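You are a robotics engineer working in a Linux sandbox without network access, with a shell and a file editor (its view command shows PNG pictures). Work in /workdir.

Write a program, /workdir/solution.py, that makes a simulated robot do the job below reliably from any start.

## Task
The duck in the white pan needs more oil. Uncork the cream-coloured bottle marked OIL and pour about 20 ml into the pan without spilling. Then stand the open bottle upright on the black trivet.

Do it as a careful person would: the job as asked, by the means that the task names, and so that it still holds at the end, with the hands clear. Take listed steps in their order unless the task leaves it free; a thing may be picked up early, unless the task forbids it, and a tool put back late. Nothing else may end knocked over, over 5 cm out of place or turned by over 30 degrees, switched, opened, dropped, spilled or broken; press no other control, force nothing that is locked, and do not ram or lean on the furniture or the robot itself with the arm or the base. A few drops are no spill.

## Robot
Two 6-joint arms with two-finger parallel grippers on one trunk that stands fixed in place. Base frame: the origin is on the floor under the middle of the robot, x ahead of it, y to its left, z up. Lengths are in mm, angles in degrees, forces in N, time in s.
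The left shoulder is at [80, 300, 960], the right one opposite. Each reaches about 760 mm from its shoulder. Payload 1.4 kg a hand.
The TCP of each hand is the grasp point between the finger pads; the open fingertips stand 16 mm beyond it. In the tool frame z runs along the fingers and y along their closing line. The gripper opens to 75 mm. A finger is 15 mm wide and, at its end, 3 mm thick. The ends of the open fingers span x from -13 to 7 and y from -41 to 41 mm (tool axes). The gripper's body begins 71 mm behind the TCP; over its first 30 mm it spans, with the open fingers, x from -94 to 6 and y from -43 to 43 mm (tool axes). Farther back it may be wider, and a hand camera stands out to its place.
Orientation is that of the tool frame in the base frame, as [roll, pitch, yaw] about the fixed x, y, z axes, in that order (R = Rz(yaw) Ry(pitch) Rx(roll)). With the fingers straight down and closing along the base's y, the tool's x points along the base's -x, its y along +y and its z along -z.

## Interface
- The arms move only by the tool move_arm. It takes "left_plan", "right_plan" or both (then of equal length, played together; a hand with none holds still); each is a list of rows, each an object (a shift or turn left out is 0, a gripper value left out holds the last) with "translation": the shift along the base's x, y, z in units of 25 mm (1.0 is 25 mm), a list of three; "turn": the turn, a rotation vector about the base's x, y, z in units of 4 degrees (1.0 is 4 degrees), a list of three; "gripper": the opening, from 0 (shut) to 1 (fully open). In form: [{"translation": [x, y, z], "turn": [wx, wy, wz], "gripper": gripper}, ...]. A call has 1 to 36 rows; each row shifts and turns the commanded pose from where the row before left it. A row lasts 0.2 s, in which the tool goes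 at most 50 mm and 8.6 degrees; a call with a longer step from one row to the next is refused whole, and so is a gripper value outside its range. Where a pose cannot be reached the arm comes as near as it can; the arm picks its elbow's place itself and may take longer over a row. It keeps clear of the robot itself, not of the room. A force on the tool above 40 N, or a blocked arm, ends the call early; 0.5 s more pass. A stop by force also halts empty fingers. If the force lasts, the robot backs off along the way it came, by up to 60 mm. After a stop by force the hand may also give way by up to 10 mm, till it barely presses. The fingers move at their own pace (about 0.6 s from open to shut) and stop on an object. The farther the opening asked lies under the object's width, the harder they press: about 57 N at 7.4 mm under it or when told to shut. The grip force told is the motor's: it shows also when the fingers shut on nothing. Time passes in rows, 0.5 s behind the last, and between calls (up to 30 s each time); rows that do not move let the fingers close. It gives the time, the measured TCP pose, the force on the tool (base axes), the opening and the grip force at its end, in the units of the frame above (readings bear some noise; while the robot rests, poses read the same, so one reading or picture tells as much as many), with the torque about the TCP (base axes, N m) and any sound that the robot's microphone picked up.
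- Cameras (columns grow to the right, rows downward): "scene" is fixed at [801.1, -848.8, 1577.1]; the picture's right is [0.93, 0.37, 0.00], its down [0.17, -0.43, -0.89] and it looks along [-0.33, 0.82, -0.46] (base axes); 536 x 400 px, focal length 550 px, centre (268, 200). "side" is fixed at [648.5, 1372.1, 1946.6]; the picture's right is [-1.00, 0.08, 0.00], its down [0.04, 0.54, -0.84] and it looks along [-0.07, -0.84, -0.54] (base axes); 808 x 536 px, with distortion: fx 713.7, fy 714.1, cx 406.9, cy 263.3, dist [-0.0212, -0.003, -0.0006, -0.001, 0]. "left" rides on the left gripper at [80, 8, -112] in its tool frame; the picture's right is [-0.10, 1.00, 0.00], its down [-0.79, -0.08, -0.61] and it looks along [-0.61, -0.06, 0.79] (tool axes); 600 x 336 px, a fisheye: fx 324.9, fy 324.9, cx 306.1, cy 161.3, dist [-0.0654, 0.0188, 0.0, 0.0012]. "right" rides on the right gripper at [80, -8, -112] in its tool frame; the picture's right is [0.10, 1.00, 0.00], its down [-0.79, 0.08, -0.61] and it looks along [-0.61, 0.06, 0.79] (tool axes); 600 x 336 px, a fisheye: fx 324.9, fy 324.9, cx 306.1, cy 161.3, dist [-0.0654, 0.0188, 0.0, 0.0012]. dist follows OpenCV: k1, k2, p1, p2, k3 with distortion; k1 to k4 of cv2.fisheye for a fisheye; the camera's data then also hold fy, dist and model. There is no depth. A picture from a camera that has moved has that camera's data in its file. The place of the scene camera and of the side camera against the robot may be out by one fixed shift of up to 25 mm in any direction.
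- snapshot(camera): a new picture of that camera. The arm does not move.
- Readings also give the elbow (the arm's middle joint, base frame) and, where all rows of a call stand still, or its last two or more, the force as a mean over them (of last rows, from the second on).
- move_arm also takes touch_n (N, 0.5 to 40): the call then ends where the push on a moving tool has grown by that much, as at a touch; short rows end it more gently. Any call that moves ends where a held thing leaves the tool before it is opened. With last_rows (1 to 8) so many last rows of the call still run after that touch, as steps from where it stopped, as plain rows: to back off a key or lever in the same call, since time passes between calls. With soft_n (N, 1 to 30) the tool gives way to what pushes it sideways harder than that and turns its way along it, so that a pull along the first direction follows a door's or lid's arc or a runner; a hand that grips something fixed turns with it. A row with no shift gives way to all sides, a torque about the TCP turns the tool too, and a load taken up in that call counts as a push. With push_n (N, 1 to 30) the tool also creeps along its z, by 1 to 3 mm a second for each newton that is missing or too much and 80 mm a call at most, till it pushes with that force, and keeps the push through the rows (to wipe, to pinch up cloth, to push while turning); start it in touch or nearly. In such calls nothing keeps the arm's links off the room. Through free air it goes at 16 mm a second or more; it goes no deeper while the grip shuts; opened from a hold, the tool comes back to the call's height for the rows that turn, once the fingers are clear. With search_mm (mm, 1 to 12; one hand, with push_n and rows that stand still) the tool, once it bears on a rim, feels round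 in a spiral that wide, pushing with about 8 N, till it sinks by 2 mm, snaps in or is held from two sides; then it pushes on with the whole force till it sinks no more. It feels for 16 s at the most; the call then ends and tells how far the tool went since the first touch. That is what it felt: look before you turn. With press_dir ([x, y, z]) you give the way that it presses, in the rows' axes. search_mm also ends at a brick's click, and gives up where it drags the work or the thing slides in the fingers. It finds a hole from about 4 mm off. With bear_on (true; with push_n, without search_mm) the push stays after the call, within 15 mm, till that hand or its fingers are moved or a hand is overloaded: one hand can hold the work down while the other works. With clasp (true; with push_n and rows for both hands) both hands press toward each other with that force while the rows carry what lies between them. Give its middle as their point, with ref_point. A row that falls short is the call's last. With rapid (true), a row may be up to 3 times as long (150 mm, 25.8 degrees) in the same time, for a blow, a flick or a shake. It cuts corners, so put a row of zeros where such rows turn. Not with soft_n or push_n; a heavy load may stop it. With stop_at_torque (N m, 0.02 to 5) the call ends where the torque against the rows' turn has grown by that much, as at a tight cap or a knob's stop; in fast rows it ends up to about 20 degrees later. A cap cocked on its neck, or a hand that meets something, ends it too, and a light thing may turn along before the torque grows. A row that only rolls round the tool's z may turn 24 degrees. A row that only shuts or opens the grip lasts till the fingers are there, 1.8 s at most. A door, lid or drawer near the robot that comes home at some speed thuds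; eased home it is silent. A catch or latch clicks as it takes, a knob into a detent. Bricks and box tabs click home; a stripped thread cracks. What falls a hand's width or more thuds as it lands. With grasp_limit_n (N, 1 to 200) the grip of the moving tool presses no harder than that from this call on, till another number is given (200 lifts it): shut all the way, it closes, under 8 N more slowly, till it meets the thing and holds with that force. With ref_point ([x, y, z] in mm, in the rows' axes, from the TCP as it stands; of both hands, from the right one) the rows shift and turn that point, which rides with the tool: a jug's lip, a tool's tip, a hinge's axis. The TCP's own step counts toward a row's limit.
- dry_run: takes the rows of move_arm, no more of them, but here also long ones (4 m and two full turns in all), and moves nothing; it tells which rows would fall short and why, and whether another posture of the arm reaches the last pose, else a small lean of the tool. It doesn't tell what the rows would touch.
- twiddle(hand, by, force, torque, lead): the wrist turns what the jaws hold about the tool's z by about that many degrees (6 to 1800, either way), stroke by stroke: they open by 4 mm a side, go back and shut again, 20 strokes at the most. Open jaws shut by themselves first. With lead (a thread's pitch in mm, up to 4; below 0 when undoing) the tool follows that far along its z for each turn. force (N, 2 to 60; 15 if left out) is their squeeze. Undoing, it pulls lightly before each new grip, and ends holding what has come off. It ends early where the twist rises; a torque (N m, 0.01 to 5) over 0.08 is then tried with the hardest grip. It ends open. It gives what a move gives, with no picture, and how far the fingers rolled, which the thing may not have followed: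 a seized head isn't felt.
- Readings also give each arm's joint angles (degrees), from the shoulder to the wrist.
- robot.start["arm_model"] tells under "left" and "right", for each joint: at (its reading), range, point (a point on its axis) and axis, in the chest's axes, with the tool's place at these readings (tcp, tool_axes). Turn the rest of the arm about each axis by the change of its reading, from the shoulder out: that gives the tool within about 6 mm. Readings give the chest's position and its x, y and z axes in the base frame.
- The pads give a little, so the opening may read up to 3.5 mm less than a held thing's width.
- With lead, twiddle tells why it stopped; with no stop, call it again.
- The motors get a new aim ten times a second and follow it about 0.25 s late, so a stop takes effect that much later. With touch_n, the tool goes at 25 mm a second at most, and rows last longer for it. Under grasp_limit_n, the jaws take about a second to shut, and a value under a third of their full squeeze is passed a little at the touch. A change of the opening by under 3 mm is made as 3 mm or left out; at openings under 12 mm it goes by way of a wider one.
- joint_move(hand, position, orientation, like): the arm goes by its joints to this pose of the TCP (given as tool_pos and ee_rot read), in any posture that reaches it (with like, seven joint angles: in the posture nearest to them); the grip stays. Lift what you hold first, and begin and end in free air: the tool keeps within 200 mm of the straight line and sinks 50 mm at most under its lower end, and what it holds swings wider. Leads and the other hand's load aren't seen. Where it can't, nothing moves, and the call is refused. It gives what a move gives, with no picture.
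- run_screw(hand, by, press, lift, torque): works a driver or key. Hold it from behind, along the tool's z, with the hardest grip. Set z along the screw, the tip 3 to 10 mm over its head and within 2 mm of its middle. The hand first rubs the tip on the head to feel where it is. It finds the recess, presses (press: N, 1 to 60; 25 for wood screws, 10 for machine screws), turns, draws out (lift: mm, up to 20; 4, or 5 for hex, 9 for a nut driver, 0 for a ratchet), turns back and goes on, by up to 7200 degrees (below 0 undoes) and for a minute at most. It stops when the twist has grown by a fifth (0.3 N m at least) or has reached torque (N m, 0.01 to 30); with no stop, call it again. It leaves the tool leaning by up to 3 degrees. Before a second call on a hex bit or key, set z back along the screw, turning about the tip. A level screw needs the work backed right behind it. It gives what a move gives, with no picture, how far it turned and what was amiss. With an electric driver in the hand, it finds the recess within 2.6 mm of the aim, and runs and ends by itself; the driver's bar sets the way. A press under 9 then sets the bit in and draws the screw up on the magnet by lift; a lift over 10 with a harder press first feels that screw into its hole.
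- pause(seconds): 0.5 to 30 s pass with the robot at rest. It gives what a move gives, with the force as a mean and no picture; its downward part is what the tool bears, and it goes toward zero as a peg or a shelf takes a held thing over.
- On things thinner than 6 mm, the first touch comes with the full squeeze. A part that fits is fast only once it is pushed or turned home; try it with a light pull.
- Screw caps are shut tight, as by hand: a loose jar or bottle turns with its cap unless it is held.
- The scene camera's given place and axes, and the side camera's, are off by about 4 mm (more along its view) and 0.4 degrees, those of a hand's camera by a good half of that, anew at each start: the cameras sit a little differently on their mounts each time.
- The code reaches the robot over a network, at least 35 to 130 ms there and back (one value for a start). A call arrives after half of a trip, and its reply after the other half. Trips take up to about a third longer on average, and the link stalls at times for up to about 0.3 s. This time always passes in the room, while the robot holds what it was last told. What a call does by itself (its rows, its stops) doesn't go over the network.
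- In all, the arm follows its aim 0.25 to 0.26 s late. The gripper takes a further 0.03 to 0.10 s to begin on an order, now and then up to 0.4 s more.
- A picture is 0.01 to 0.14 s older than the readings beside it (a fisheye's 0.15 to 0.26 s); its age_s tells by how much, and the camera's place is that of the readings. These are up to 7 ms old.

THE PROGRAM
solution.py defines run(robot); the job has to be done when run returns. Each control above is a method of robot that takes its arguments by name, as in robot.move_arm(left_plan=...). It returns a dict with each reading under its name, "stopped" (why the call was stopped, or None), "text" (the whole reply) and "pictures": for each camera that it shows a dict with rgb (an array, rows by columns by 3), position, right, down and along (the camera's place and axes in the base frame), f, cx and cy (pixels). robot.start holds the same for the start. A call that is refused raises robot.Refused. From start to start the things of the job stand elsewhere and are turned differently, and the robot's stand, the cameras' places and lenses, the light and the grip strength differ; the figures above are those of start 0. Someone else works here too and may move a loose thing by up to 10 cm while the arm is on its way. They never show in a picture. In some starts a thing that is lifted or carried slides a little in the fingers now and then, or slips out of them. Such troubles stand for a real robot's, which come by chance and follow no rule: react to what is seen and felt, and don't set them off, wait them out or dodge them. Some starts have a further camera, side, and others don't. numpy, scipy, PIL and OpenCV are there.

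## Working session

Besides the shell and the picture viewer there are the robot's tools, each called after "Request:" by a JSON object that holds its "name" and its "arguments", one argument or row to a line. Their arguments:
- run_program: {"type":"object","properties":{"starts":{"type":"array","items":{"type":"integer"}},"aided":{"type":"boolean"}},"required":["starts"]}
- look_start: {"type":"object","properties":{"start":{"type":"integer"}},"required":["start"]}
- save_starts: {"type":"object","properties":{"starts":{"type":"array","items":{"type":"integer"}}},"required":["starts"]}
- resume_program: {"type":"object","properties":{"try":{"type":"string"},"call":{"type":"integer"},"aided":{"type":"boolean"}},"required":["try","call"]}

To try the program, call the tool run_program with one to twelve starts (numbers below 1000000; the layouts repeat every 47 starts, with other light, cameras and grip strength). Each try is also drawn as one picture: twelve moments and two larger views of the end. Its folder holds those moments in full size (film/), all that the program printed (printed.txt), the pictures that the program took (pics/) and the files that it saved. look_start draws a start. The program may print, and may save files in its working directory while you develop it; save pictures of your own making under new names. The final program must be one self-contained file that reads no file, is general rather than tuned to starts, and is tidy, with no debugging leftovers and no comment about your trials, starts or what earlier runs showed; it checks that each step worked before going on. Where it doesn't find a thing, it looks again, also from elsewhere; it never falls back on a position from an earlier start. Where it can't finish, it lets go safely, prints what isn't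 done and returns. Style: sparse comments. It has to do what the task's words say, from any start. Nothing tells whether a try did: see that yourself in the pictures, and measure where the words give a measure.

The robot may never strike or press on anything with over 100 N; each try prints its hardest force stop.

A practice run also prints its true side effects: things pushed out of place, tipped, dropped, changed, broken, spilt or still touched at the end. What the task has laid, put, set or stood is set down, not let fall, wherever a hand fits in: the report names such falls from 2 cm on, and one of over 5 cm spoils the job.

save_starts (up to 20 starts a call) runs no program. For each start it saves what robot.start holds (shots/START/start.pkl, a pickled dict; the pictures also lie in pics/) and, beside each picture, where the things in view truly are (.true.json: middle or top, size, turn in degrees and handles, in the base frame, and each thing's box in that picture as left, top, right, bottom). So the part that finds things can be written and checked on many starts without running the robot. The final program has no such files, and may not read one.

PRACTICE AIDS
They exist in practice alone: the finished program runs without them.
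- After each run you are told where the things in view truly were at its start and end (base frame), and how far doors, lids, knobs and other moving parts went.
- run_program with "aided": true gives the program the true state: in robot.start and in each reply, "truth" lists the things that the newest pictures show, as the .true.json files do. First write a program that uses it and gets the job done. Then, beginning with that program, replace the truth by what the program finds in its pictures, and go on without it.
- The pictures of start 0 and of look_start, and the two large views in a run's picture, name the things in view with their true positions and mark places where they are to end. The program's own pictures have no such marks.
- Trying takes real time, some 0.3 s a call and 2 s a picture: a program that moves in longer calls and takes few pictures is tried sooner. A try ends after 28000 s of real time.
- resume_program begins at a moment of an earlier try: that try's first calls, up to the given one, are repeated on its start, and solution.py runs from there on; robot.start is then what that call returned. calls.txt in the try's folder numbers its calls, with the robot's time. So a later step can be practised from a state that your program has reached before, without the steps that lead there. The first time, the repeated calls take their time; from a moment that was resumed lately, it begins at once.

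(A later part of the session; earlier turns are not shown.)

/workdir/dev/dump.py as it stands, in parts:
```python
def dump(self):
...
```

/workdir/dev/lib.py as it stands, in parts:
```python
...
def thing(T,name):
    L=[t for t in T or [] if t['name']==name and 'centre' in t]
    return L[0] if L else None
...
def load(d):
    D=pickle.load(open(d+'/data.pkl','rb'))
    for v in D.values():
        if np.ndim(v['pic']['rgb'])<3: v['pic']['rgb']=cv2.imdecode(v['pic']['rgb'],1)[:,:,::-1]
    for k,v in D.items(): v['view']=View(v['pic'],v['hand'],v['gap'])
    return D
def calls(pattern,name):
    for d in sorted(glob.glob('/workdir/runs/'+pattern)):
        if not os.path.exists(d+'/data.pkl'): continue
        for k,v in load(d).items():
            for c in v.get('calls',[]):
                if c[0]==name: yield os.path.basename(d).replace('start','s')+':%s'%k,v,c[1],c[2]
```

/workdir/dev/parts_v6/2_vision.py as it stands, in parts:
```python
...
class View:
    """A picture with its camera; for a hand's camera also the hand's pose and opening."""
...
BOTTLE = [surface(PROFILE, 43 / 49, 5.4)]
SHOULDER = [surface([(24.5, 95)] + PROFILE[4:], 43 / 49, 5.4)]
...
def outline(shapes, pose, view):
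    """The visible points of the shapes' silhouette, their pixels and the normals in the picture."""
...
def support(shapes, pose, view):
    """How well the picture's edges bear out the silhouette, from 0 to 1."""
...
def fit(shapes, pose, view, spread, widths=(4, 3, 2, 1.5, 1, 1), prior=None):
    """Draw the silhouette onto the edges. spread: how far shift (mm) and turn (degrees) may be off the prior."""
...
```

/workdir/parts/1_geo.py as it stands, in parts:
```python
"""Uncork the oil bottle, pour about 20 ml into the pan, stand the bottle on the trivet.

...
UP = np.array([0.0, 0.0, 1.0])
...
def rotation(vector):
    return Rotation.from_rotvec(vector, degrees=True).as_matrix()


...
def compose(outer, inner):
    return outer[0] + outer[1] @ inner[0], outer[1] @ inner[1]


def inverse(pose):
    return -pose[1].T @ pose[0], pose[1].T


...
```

```bash
cd /workdir && for s in 292 295; do echo == $s; grep -E "^ *[0-9.]+ [<>] (grasp|pick_up|pinch|pull|secure|held_well|tip_over_pan|stand_on_counter|land|find_bottle|dose)|see (search|measure_rim|find_pan)" runs/056_start$s/log.txt | grep -v "> held_well\|< secure" | cut -c1-110; done
```

```text
== 292
   0.0 > secure
   1.3 > find_bottle
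   1.3   see find_pan 0 scene (0.896 [755.9 -47.8 963. ]) true [770.0, -60.0, 934.0] -90.0 0
   1.3   see search_bottle 0 scene (0.676 <[ 504.3 -108.2  898.6] z[0.6 0.4] h36>) true [514.0, -119.0, 976.0]
   4.7   see search_bottle 1 right (0.647 <[ 533.7 -105.   923.8] z[-3.6 -1. ] h47>) true [514.0, -119.0, 976.
   4.7 < find_bottle <[ 533.7 -105.   923.8] z[-3.6 -1. ] h47>
   4.7 > grasp <[479.8 -51.1 923.8] z[0. 0.] h47> 46.952
   7.0 < grasp False
   7.0 > find_bottle
   7.0   see find_pan 3 scene (0.893 [755.4 -47.7 963. ]) true [770.0, -60.0, 934.0] -90.0 0
   7.0   see search_bottle 3 scene (0.568 <[ 505.2 -107.9  898.5] z[0.3 0.3] h33>) true [514.0, -119.0, 976.0]
   9.6   see search_bottle 4 right (0.653 <[ 534.  -106.   922.7] z[-3.3 -0.9] h47>) true [514.0, -119.0, 976.
   9.6 < find_bottle <[ 534.  -106.   922.7] z[-3.3 -0.9] h47>
   9.6 > grasp <[ 534.  -106.   922.7] z[0. 0.] h47> 47.402
  22.4 > pick_up <[ 520.5 -115.2  922.8] z[-3.1  0.5] h47> 47.402
  38.3 < pick_up False
  38.3 < grasp False
  38.3 > find_bottle
  38.3   see find_pan 11 scene (0.895 [755.3 -48.  963. ]) true [770.0, -60.0, 934.0] -90.0 0
  38.3   see search_bottle 11 scene (0.515 <[ 517.9 -116.3  898.3] z[-0.1  0.2] h35>) true [527.0, -128.0, 976
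  40.8   see search_bottle 12 right (0.647 <[ 547.9 -115.6  922.7] z[-3.2 -0.8] h49>) true [527.0, -128.0, 976
  40.8 < find_bottle <[ 547.9 -115.6  922.7] z[-3.2 -0.8] h49>
  40.8 > grasp <[ 547.9 -115.6  922.7] z[0. 0.] h49> 48.716
  52.5 > pick_up <[ 535.  -125.5  922.5] z[-3.4  1. ] h46> 48.716
  61.7 < pick_up True
  61.7 < grasp True
  66.8 > pinch 0
  80.3 < pinch True
  80.3 > pull
  97.0 < pull True
 122.4 > secure 10
 122.4 < held_well True
 122.4 > tip_over_pan 10
 122.4   see find_pan 24 scene (0.901 [756.2 -47.8 963. ]) true [770.0, -60.0, 934.0] -90.0 0
 125.7 < held_well True
 125.7   see find_pan 26 scene (0.901 [756.1 -47.8 963. ]) true [770.0, -60.0, 934.0] -90.0 0
 132.6 < held_well False
 135.8 < tip_over_pan None
 135.8 > secure 10
 135.8 < held_well True
 135.8 > tip_over_pan 10
 135.8   see find_pan 29 scene (0.903 [755.8 -48.  963. ]) true [770.0, -60.0, 934.0] -90.0 0
 137.9 < held_well False
 137.9 < tip_over_pan None
 137.9 > secure 14
 137.9 < held_well True
 137.9 > tip_over_pan 14
 137.9   see find_pan 32 scene (0.854 [756.1 -48.  963. ]) true [770.0, -60.0, 934.0] -90.0 0
 139.2 < held_well False
 139.2 < tip_over_pan None
 139.2 > secure 18
 139.2 < held_well False
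 139.2 > stand_on_counter
 153.2 < stand_on_counter (<[ 529.  -120.4  925.6] z[-6.   0.2] h22> 21.350)
 153.2 > pick_up <[ 529.  -120.4  925.6] z[-6.   0.2] h22> 21.350
 162.8 < pick_up True
 162.8 > tip_over_pan 18
 162.8   see find_pan 38 scene (0.900 [755.8 -47.5 963. ]) true [770.0, -60.0, 934.0] -90.0 0
 165.0 < held_well False
 165.0 < tip_over_pan None
 165.0 > secure 18
 165.0 < held_well False
 165.0 > stand_on_counter
 179.1 < stand_on_counter (<[ 536.  -117.3  915.3] z[-8.6 -3.5] h20> 21.003)
 179.1 > pick_up <[ 536.  -117.3  915.3] z[-8.6 -3.5] h20> 21.003
 188.3 < pick_up True
 188.3 > tip_over_pan 18
 188.3   see find_pan 43 scene (0.904 [755.9 -47.6 963. ]) true [770.0, -60.0, 934.0] -90.0 0
 190.6 < held_well True
 190.6   see find_pan 45 scene (0.868 [756.1 -48.3 963. ]) true [770.0, -60.0, 934.0] -90.0 0
 197.1 < held_well True
 197.1   see measure_rim 47 right (0.648 [761.4 -50.3 991.5]) true [725.0, -181.0, 1028.0] 23.0 71
 202.4 < held_well True
 205.9 < tip_over_pan None
 205.9 > land
 215.3 < land False
 219.0 > land
 229.6 < land True
== 295
   0.0 > secure
   1.2 > find_bottle
   1.2   see find_pan 0 scene (0.945 [ 766.4 -169.7  963. ]) true [770.0, -160.0, 934.0] -90.0 0
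   1.2   see search_bottle 0 scene (0.618 <[ 419.4 -160.8  898.6] z[-0.3 -0.5] h134>) true [420.0, -153.0, 976
   4.1   see search_bottle 1 right (0.674 <[ 430.3 -138.5  913.3] z[-1.2 -1. ] h139>) true [420.0, -153.0, 976
   4.1 < find_bottle <[ 430.3 -138.5  913.3] z[-1.2 -1. ] h139>
   4.1 > grasp <[478.9 -71.3 913.3] z[0. 0.] h139> 409.155
  12.5 < grasp False
  12.5 > find_bottle
  12.5   see find_pan 4 scene (0.939 [ 766.4 -169.4  963. ]) true [770.0, -160.0, 934.0] -90.0 0
  12.5   see search_bottle 4 scene (0.258 <[ 684.5 -307.1  900.3] z[ 0.2 -0.7] h76>) true [420.0, -153.0, 976.
  14.9   see search_bottle 5 right (0.602 <[ 436.5 -138.5  911.9] z[-2.5 -1.6] h139>) true [420.0, -153.0, 976
  17.1   see search_bottle 6 right (0.685 <[ 430.3 -137.7  912.5] z[-1.6 -1.4] h138>) true [420.0, -153.0, 976
  17.1 < find_bottle <[ 430.3 -137.7  912.5] z[-1.6 -1.4] h138>
  17.1 > grasp <[ 430.3 -137.7  912.5] z[0. 0.] h138> 408.331
  27.7 > pick_up <[ 427.3 -152.6  915.4] z[-2.8  0.4] h137> 408.331
  41.6 < pick_up False
  41.6 < grasp False
  41.6 > find_bottle
  41.6   see find_pan 13 scene (0.947 [ 766.5 -169.9  963. ]) true [770.0, -160.0, 934.0] -90.0 0
  41.6   see search_bottle 13 scene (0.245 <[ 417.7 -168.9  900. ] z[0.1 0.9] h141>) true [420.0, -155.0, 976.
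  43.9   see search_bottle 14 right (0.614 <[ 436.5 -139.5  911.2] z[-2.1 -1.4] h138>) true [420.0, -155.0, 97
  46.0   see search_bottle 15 right (0.684 <[ 430.8 -139.7  912.1] z[-1.6 -1.5] h140>) true [420.0, -155.0, 97
  46.0 < find_bottle <[ 430.8 -139.7  912.1] z[-1.6 -1.5] h140>
  46.0 > grasp <[ 430.8 -139.7  912.1] z[0. 0.] h140> 410.217
  57.8 > pick_up <[ 428.5 -153.5  915.1] z[-3.1 -0.1] h138> 410.217
  72.4 < pick_up False
  72.4 < grasp False
  72.4 > find_bottle
  72.4   see find_pan 22 scene (0.945 [ 766.4 -169.8  963. ]) true [770.0, -160.0, 934.0] -90.0 0
  72.4   see search_bottle 22 scene (0.264 <[ 430.3 -174.7  899.2] z[-0.6  0.6] h143>) true [430.0, -163.0, 97
  74.8   see search_bottle 23 right (0.615 <[ 439.2 -151.1  914.7] z[-1.3 -0.9] h57>) true [430.0, -163.0, 976
  77.0   see search_bottle 24 right (0.664 <[ 440.9 -148.7  912.6] z[-1.7 -1.3] h139>) true [430.0, -163.0, 97
  77.0 < find_bottle <[ 440.9 -148.7  912.6] z[-1.7 -1.3] h139>
  77.0 > grasp <[ 440.9 -148.7  912.6] z[0. 0.] h139> 408.863
  88.4 > pick_up <[ 437.4 -162.8  915. ] z[-2.7  0.5] h138> 408.863
  96.8 < pick_up True
  96.8 < grasp True
 101.8 > pinch 0
 117.2 < pinch True
 117.2 > pull
 136.2 < pull False
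 139.5 > secure
 139.5 < held_well False
 139.5 > stand_on_counter
 153.1 < stand_on_counter (<[ 430.3 -160.3  918.7] z[-3.5  1.5] h-70> 20.520)
 153.1 > pick_up <[ 430.3 -160.3  918.7] z[-3.5  1.5] h-70> 20.520
 160.4 < pick_up True
 166.2 > pinch 2
 181.3 < pinch True
 181.3 > pull
 213.3 < pull True
 238.7 > secure 10
 238.7 < held_well True
 238.7 > tip_over_pan 10
 238.7   see find_pan 44 scene (0.947 [ 766.4 -170.   963. ]) true [770.0, -160.0, 934.0] -90.0 0
 242.0 < held_well True
 242.0   see find_pan 46 scene (0.801 [ 767.2 -167.5  963. ]) true [770.0, -160.0, 934.0] -90.0 0
 249.0 < held_well True
 249.0   see measure_rim 48 right (0.530 [ 760.8 -157.5  984.8]) true [722.0, -296.0, 1033.0] 141.0 71
 254.6 < held_well True
 258.4 < tip_over_pan None
 258.4 > land
 275.2 < land True
```

```bash
cd /workdir && awk '$1>=118 && $1<=192' runs/056_start292/log.txt | grep -vE "> check_hold|< check_hold|lower|right 1/1|> held_well|find_pan|> grip" | cut -c1-190
```

```text
 118.9      left 7/1 [ 440.4  283.2 1005.8] head -2 pitch 46.9 gap 59.8 F [1.9, 0.1, -2.5] q [  3.  -5. 112.  30.  90.   0.] 
 120.1 < grip 74.900
 120.1 < put_cork_down None
 120.1 < uncork None
 120.1 > pour
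 120.1 > find_trivet
 122.4      left 9/1 [ 265.5  207.1 1113.2] head -24 pitch 57.7 gap 74.9 F [0.9, 1.2, -2.4] q [ 24. -22.  93.  76.  90.   0.] 
 122.4   see find_trivet 22 left (0.990 [426.1  68.1 927.4]) true [430.0, 80.0, 909.0] -90.0 0
 122.4 < find_trivet None
 122.4 > secure 10
 122.4   see measure_held 23 right (0.442 <[83.9 -0.4 31. ] z[-54.9   0. ] h179>) true [436.0, -183.0, 1045.0] 40.0 3
 122.4 < held_well True
 122.4 < secure None
 122.4 > tip_over_pan 10
 125.7      right 11/1 [ 713.7 -235.3 1123.5] head 3 pitch 10.3 gap 42.7 F [-13.8, -2.2, -7.0] q [ 7. 37. 58.  5. 94. -4.] 
 125.7   see measure_held 25 right (0.612 <[83.9 -0.7 30.1] z[-55.   0.] h179>) true [731.0, -240.0, 1084.0] 5.0 6
 125.7 < held_well True
 127.6      right 5/1 [ 708.  -162.8 1116. ] head 9 pitch 10.7 gap 42.7 F [-10.3, -3.1, -6.3] q [13. 39. 56.  6. 94. -2.] 
 132.6      right 22/1 [ 711.7 -161.  1058.7] head 13 pitch 15.0 gap 42.7 F [7.3, 2.5, -1.2] q [ 16.  39.  72.  -6.  93. -76.] 
 132.6   see measure_held 27 right (0.623 <[90.4 -1.7 36. ] z[-54.5  -0. ] h179>) true [739.0, -178.0, 1020.0] 33.0 72
 132.6 < held_well False
 135.8      right 12/1 [ 585.4 -162.6 1176.3] head 13 pitch 11.8 gap 42.7 F [9.4, 2.3, 3.0] q [16. 11. 82.  9. 93. -8.] 
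 135.8 < tip_over_pan None
 135.8 > secure 10
 135.8   see measure_held 28 right (0.475 <[88.3 -0.1 40.1] z[-53.7  -0.2] h180>) true [605.0, -166.0, 1129.0] 17.0 9
 135.8 < held_well True
 135.8 < secure None
 135.8 > tip_over_pan 10
 137.9      right 6/1 [ 691.9 -156.8 1139.3] head 9 pitch 8.6 gap 42.7 F [-11.1, -2.5, -7.3] q [14. 34. 60.  4. 95. -2.] 
 137.9   see measure_held 30 right (0.442 <[89.1 -0.3 39.5] z[-53.7  -0.2] h-179>) true [712.0, -157.0, 1092.0] 12.0 8
 137.9 < held_well False
 137.9 < tip_over_pan None
 137.9 > secure 14
 137.9   see measure_held 31 right (0.451 <[89.  -0.4 39.5] z[-53.7  -0.2] h-179>) true [712.0, -157.0, 1092.0] 12.0 8
 137.9 < held_well True
 137.9 < secure None
 137.9 > tip_over_pan 14
 139.2   see measure_held 33 right (0.537 <[88.1  0.  41.2] z[-53.2  -0.4] h-179>) true [717.0, -157.0, 1086.0] 11.0 7
 139.2 < held_well False
 139.2 < tip_over_pan None
 139.2 > secure 18
 139.2   see measure_held 34 right (0.515 <[87.4  0.1 42.2] z[-52.9  -0.4] h-179>) true [717.0, -157.0, 1087.0] 11.0 7
 139.2 < held_well False
 139.2 > stand_on_counter
 141.9      right 8/1 [ 515.1 -125.1 1130.1] head 20 pitch 19.1 gap 42.7 F [2.3, 1.0, -2.1] q [22.  1. 97. 11. 91. -2.] 
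 143.8      right 7/1 [ 505.2 -126.2 1046.4] head 21 pitch 18.5 gap 42.7 F [2.7, 0.9, 0.4] q [ 22.  -0. 118.  -9.  91.  -3.] 
 144.8      right 2/1 [ 507.4 -123.2 1037.3] head 21 pitch 19.3 gap 42.7 F [-2.3, -1.7, -2.6] q [ 22.   1. 118. -10.  91.  -3.] 
 145.9      right 2/1 [ 511.8 -122.2 1043.3] head 21 pitch 18.5 gap 42.7 F [-0.2, -0.1, -1.6] q [ 22.   2. 116. -10.  91.  -3.] 
 151.3 > release_bottle
 153.2 < grip 74.500
 153.2 < release_bottle (<[ 529.  -120.4  925.6] z[-6.   0.2] h22> 21.350)
 153.2 < stand_on_counter (<[ 529.  -120.4  925.6] z[-6.   0.2] h22> 21.350)
 153.2 > pick_up <[ 529.  -120.4  925.6] z[-6.   0.2] h22> 21.350
 153.2 > home_in right <[ 529.  -120.4  925.6] z[-6.   0.2] h22>   4
 154.8      right 5/1 [ 514.  -122.  1009.8] head 21 pitch 8.9 gap 74.5 F [-0.9, 1.5, 2.8] q [ 22.   5. 131. -37.  90.  -3.] 
 154.8   see measure_close 35 right (0.491 <[ 525.5 -122.5  925. ] z[-4.9 -2.3] h23>) true [530.0, -129.0, 976.0] 23.0 0
 156.5      right 4/1 [ 514.1 -128.4 1006.2] head 23 pitch 9.1 gap 74.5 F [3.1, 2.4, 1.8] q [ 20.   5. 131. -37.  87.  -0.] 
 157.5      right 2/1 [ 512.1 -127.9 1005. ] head 23 pitch 9.3 gap 74.5 F [4.0, 3.0, -1.0] q [ 20.   5. 132. -37.  86.  -0.] 
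 158.4      right 2/1 [ 512.8 -128.8 1009.9] head 23 pitch 8.6 gap 74.5 F [4.3, 1.1, -1.4] q [ 20.   4. 132. -37.  87.  -0.] 
 158.4   see measure_close 36 right (0.460 <[ 524.8 -121.7  928.2] z[-4.5 -3. ] h24>) true [530.0, -129.0, 976.0] 23.0 0
 158.4 < home_in <[ 524.8 -121.7  928.2] z[-4.5 -3. ] h24>
 159.9 < grip 42.700
 159.9   see measure_held 37 right (0.380 <[102.5  -0.2  35.9] z[-55.1   0.1] h-180>) true [530.0, -129.0, 976.0] 23.0 0
 161.0      right 1/3 [ 514.3 -129.5 1015.1] head 23 pitch 7.5 gap 42.7 F [-1.1, -0.4, -4.0] q [ 20.   4. 132. -38.  87.  -0.] 
 162.8      right 6/1 [ 516.9 -128.1 1102.4] head 23 pitch 7.4 gap 42.7 F [1.5, 1.7, -5.4] q [ 20.  -3. 117. -17.  87.  -0.] 
 162.8 < pick_up True
 162.8 < secure None
 162.8 > tip_over_pan 18
 165.0      right 8/1 [ 690.1 -143.3 1139.5] head 10 pitch 8.6 gap 42.7 F [-12.2, -3.2, -9.3] q [15. 35. 60.  4. 95.  0.] 
 165.0   see measure_held 39 right (0.400 <[103.   -0.2  34.4] z[-55.3  -0.1] h-178>) true [708.0, -143.0, 1104.0] 11.0 1
 165.0 < held_well False
 165.0 < tip_over_pan None
 165.0 > secure 18
 165.0   see measure_held 40 right (0.392 <[102.9  -0.3  34.6] z[-55.2  -0.1] h-178>) true [708.0, -143.0, 1104.0] 11.0 1
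 165.0 < held_well False
 165.0 > stand_on_counter
 167.7      right 8/1 [ 515.4 -132.4 1114.1] head 20 pitch 9.7 gap 42.7 F [4.9, 1.1, 0.0] q [ 20.  -3. 113. -10.  91.   1.] 
 169.4      right 6/1 [ 508.  -129.1 1044.9] head 21 pitch 6.8 gap 42.7 F [0.3, -0.9, -0.9] q [ 21.  -0. 129. -32.  90.   0.] 
 170.6      right 3/1 [ 509.9 -127.8 1031.7] head 21 pitch 8.3 gap 42.7 F [-2.4, -1.6, -1.7] q [ 21.   1. 130. -32.  90.   0.] 
 171.6      right 2/1 [ 511.3 -126.8 1032.1] head 21 pitch 8.2 gap 42.7 F [-3.5, -1.9, -3.8] q [ 21.   2. 129. -32.  90.  -0.] 
 172.5      right 2/1 [ 512.9 -126.2 1036.8] head 21 pitch 7.6 gap 42.7 F [-1.5, -1.4, -3.0] q [ 21.   1. 128. -32.  90.   0.] 
 177.1 > release_bottle
 179.1 < grip 74.500
 179.1 < release_bottle (<[ 536.  -117.3  915.3] z[-8.6 -3.5] h20> 21.003)
 179.1 < stand_on_counter (<[ 536.  -117.3  915.3] z[-8.6 -3.5] h20> 21.003)
 179.1 > pick_up <[ 536.  -117.3  915.3] z[-8.6 -3.5] h20> 21.003
 179.1 > home_in right <[ 536.  -117.3  915.3] z[-8.6 -3.5] h20>   4
 180.4      right 4/1 [ 518.  -125.1 1005.4] head 21 pitch 4.4 gap 74.5 F [-1.6, -0.9, 5.2] q [ 21.   8. 134. -47.  91.   0.] 
 181.4      right 2/1 [ 518.2 -125.1 1006.9] head 20 pitch 3.7 gap 74.5 F [-2.8, -1.5, 7.9] q [ 21.   8. 134. -48.  91.   0.] 
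 182.4      right 2/1 [ 518.1 -125.  1006.2] head 20 pitch 3.7 gap 74.5 F [-4.6, -3.5, 10.2] q [ 21.   8. 134. -48.  91.   0.] 
 183.3      right 2/1 [ 518.1 -125.  1005.9] head 20 pitch 3.7 gap 74.5 F [-4.8, -4.2, 10.0] q [ 21.   8. 134. -48.  91.   0.] 
 183.3   see measure_close 41 right (0.431 <[ 533.1 -115.9  921. ] z[-7.9 -4.7] h21>) true [536.0, -127.0, 976.0] 22.0 0
 183.3 < home_in <[ 533.1 -115.9  921. ] z[-7.9 -4.7] h21>
 185.6 < grip 42.700
 185.6   see measure_held 42 right (0.357 <[83.6  1.4 20.2] z[-56.3  -1.1] h177>) true [537.0, -128.0, 976.0] 22.0 0
 186.6      right 1/3 [ 518.7 -125.4 1008.1] head 20 pitch 3.4 gap 42.7 F [-3.5, -2.2, 6.4] q [ 21.   8. 134. -48.  91.   0.] 
 188.3      right 6/1 [ 516.8 -125.4 1062.5] head 20 pitch 7.5 gap 42.7 F [0.1, -0.7, -6.2] q [ 21.  -0. 124. -26.  91.   0.] 
 188.3 < pick_up True
 188.3 < secure None
 188.3 > tip_over_pan 18
 190.6      right 8/1 [ 697.3 -161.7 1137.3] head 10 pitch 8.4 gap 42.7 F [-1.2, -0.8, -3.4] q [13. 35. 60.  4. 93.  2.] 
 190.6   see measure_held 44 right (0.525 <[85.3  0.2 17.8] z[-56.7  -0.3] h177>) true [713.0, -162.0, 1098.0] 11.0 5
 190.6 < held_well True
```

```bash
cd /workdir/dev && cat > t65.py <<'E'
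from lib import *
ims=[]
for d,ks in (('056_start292',(23,34,37,39,42)),('056_start300',None),('053_start210',(33,)),('056_start309',None)):
    D=load('/workdir/runs/'+d)
    H=[k for k,v in D.items() if any(c[0]=='measure_held' for c in v['calls'])]
    for k in (ks or H[-3:]):
        v=D[k]; c=[c for c in v['calls'] if c[0]=='measure_held'][0]; view=v['view']
        im=view.rgb[:,:,::-1].astype(np.uint8).copy(); im=cv2.resize(im,None,fx=1.6,fy=1.6,interpolation=cv2.INTER_CUBIC)
        for pose,col in ((c[1][0],(255,0,0)),(c[2][1],(0,255,0))):
            for p in outline(BOTTLE,compose(view.hand,pose),view)[1]: cv2.circle(im,tuple(int(round(x)) for x in (p+0.5)*1.6-0.5),1,col,-1)
        im=im[::-1,::-1][:,320:640].copy()
        cv2.putText(im,'%s:%d %.2f'%(d[-3:],k,c[2][0]),(3,18),0,0.6,(255,0,255),2); ims.append(im)
while len(ims)%6: ims.append(ims[0]*0)
cv2.imwrite('v.png',np.vstack([np.hstack(ims[i:i+6]) for i in range(0,len(ims),6)]))
E
python t65.py
```

```text
(no output)
```

View /workdir/dev/v.png

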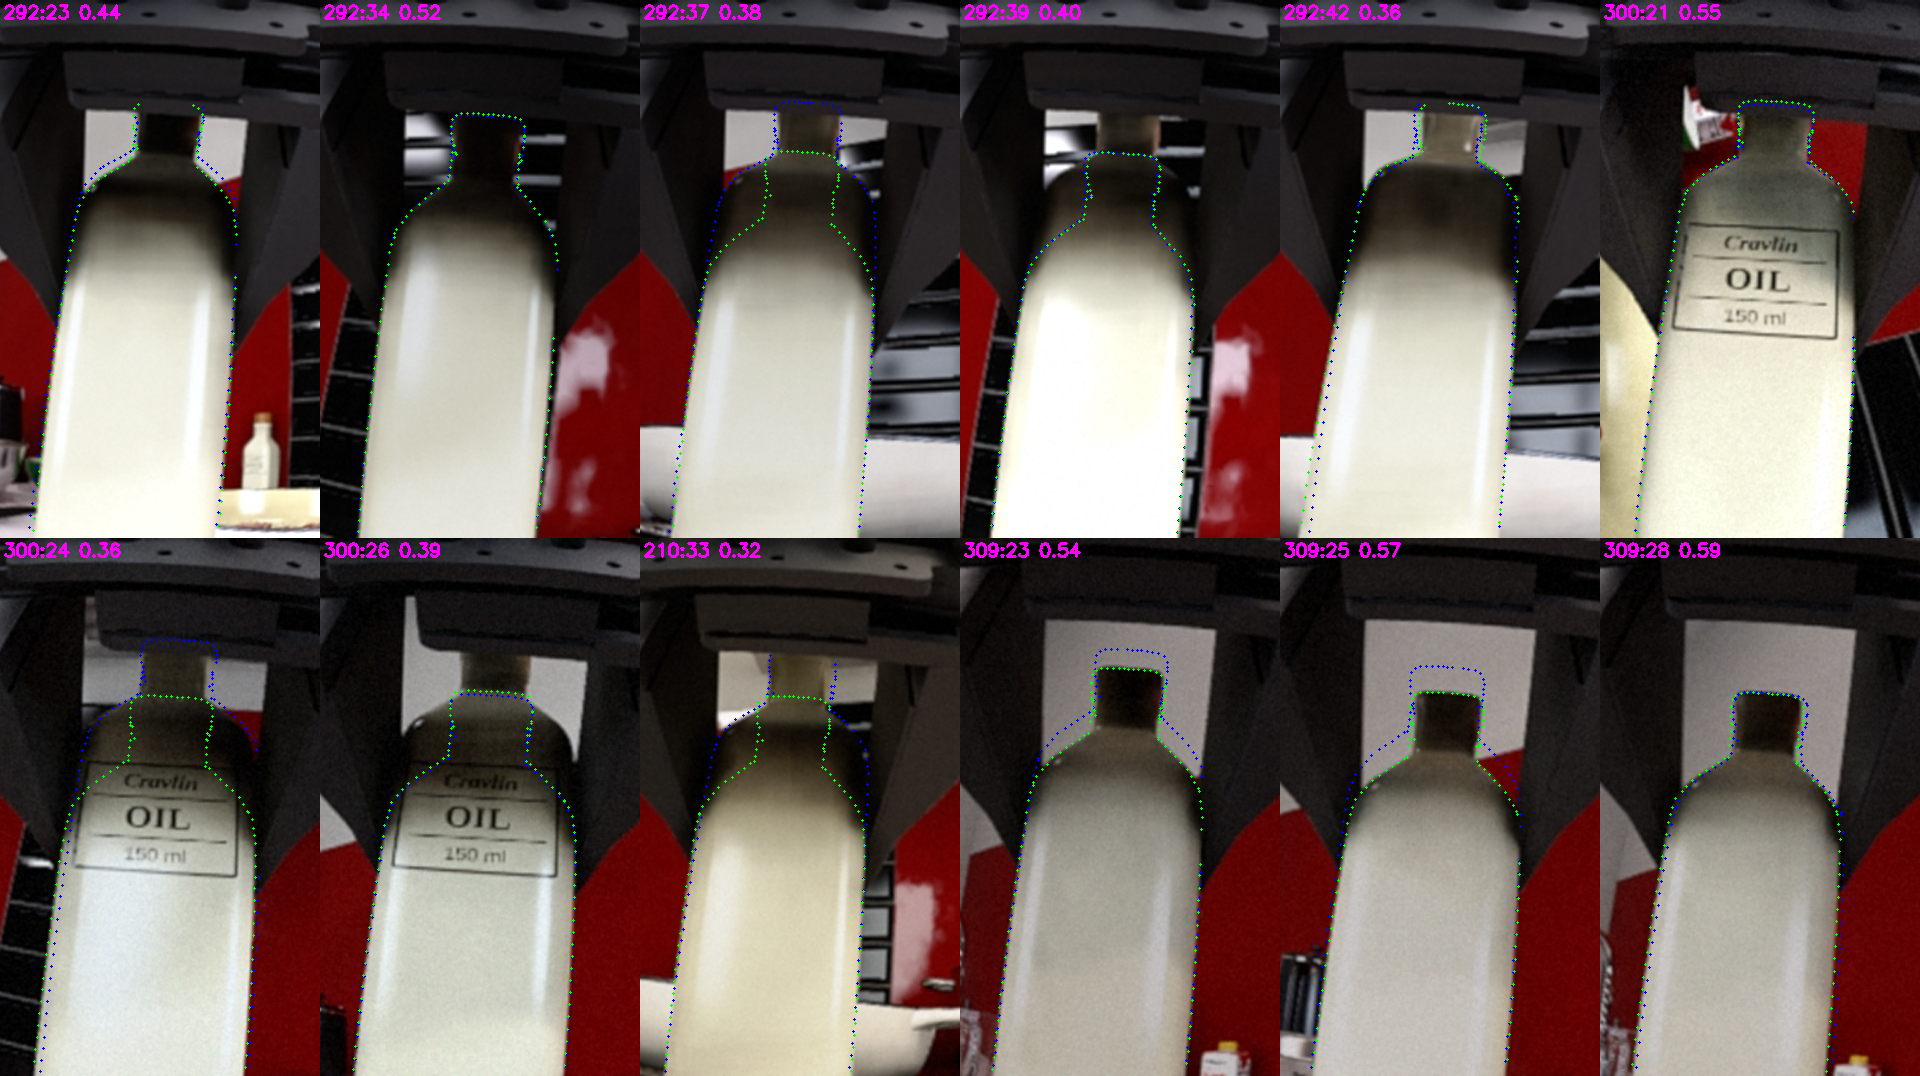

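```bash
cd /workdir/dev && cat > mkh.py <<'E'
from lib import *
S=[]
for d in sorted(glob.glob('/workdir/runs/0[45]*')):
    if not os.path.exists(d+'/data.pkl') or int(os.path.basename(d)[:3])<46: continue
    D=pickle.load(open(d+'/data.pkl','rb')); L=open(d+'/log.txt').read()
    import re
    t_open=re.findall(r'([\d.]+) < pull True',L); t_open=float(t_open[0]) if t_open else 1e9
    for k,v in D.items():
        for c in v['calls']:
            if c[0]=='measure_held':
                S.append(dict(name=os.path.basename(d).replace('start','')+':%d'%k,pic=dict(v['pic'],rgb=cv2.imencode('.png',np.asarray(v['pic']['rgb'])[:,:,2::-1].astype(np.uint8))[1]),hand=v['hand'],gap=v['gap'],guess=c[1][0],res=c[2],open=v['t']>=t_open,truth=thing(v['truth'],'oil bottle')))
pickle.dump(S,open('held2.pkl','wb')); print(len(S))
h=lambda p:inverse(p)[0][2]
for s in S:
    if h(s['res'][1])-h(s['guess'])>9: print(s['name'],s['open'],'%.0f -> %.0f  %.2f'%(h(s['guess']),h(s['res'][1]),s['res'][0]))
print(np.percentile([s['res'][0] for s in S],[0,1,5,25,50,75])*100)
E
python mkh.py
cat > t66.py <<'E'
from lib import *
S={s['name']:s for s in pickle.load(open('held2.pkl','rb'))}
for n in ('056_292:37','056_300:24','053_210:33','056_309:23','056_309:25'):
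    s=S[n]; view=View(dict(s['pic'],rgb=cv2.imdecode(s['pic']['rgb'],1)[:,:,::-1]),s['hand'],s['gap']); print(n)
    for slide, swivel in product(range(0, 29, 7), (0, -6, 6)):
        prior = compose(s['guess'], (-slide * UP, np.eye(3)))
        start = compose((np.zeros(3), rotation([0, swivel, 0])), prior)
        pose = fit(BOTTLE, compose(view.hand, start), view, [4, 4, 6, 3, 3, 2], (3, 2, 1.5, 1.5, 1, 1), compose(view.hand, prior))
        print('  ',slide,swivel,'%.0f'%inverse(compose(inverse(view.hand),pose))[0][2],'%.2f %.2f'%(support(BOTTLE, pose, view),support(SHOULDER, pose, view)),end=' |' if swivel!=6 else '\n')
E
python t66.py
```

```text
625
047_27:7 False 86 -> 107  0.31
050_60:8 False 86 -> 104  0.40
050_64:12 True 85 -> 105  0.40
051_101:160 True 85 -> 107  0.40
053_210:33 True 87 -> 108  0.32
053_210:41 True 85 -> 96  0.47
056_292:37 True 87 -> 108  0.38
056_300:24 True 83 -> 107  0.36
[31.3 35.5 38.4 44.4 50.8 57.4]
056_292:37
   0 0 87 0.44 0.28 |   0 -6 87 0.44 0.29 |   0 6 83 0.38 0.29
   7 0 90 0.37 0.27 |   7 -6 85 0.31 0.17 |   7 6 96 0.36 0.22
   14 0 103 0.35 0.23 |   14 -6 102 0.38 0.23 |   14 6 105 0.39 0.30
   21 0 108 0.46 0.38 |   21 -6 108 0.46 0.38 |   21 6 109 0.39 0.31
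   28 0 114 0.34 0.27 |   28 -6 114 0.34 0.27 |   28 6 114 0.34 0.27
056_300:24
   0 0 84 0.40 0.15 |   0 -6 84 0.43 0.19 |   0 6 80 0.37 0.28
   7 0 84 0.39 0.23 |   7 -6 84 0.43 0.24 |   7 6 90 0.34 0.17
   14 0 97 0.38 0.15 |   14 -6 92 0.39 0.27 |   14 6 99 0.39 0.16
   21 0 106 0.49 0.29 |   21 -6 105 0.44 0.21 |   21 6 107 0.49 0.30
   28 0 112 0.45 0.25 |   28 -6 111 0.48 0.28 |   28 6 113 0.41 0.20
053_210:33
   0 0 88 0.37 0.24 |   0 -6 88 0.37 0.25 |   0 6 88 0.37 0.23
   7 0 88 0.37 0.24 |   7 -6 88 0.36 0.21 |   7 6 96 0.28 0.14
   14 0 105 0.39 0.27 |   14 -6 105 0.40 0.28 |   14 6 106 0.37 0.26
   21 0 109 0.41 0.29 |   21 -6 108 0.42 0.31 |   21 6 109 0.37 0.24
   28 0 114 0.29 0.20 |   28 -6 114 0.27 0.18 |   28 6 114 0.30 0.21
056_309:23
   0 0 97 0.40 0.18 |   0 -6 93 0.47 0.23 |   0 6 102 0.60 0.46
   7 0 102 0.61 0.49 |   7 -6 102 0.61 0.49 |   7 6 102 0.61 0.49
   14 0 109 0.45 0.26 |   14 -6 108 0.46 0.28 |   14 6 110 0.43 0.24
   21 0 114 0.43 0.24 |   21 -6 114 0.43 0.23 |   21 6 115 0.43 0.25
   28 0 121 0.39 0.26 |   28 -6 122 0.41 0.28 |   28 6 121 0.37 0.24
056_309:25
   0 0 104 0.42 0.20 |   0 -6 102 0.44 0.21 |   0 6 107 0.60 0.49
   7 0 108 0.64 0.53 |   7 -6 108 0.64 0.53 |   7 6 108 0.64 0.53
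   14 0 115 0.45 0.27 |   14 -6 113 0.43 0.31 |   14 6 115 0.47 0.31
   21 0 119 0.39 0.22 |   21 -6 119 0.38 0.21 |   21 6 119 0.39 0.23
   28 0 129 0.38 0.27 |   28 -6 129 0.38 0.27 |   28 6 129 0.31 0.25
```

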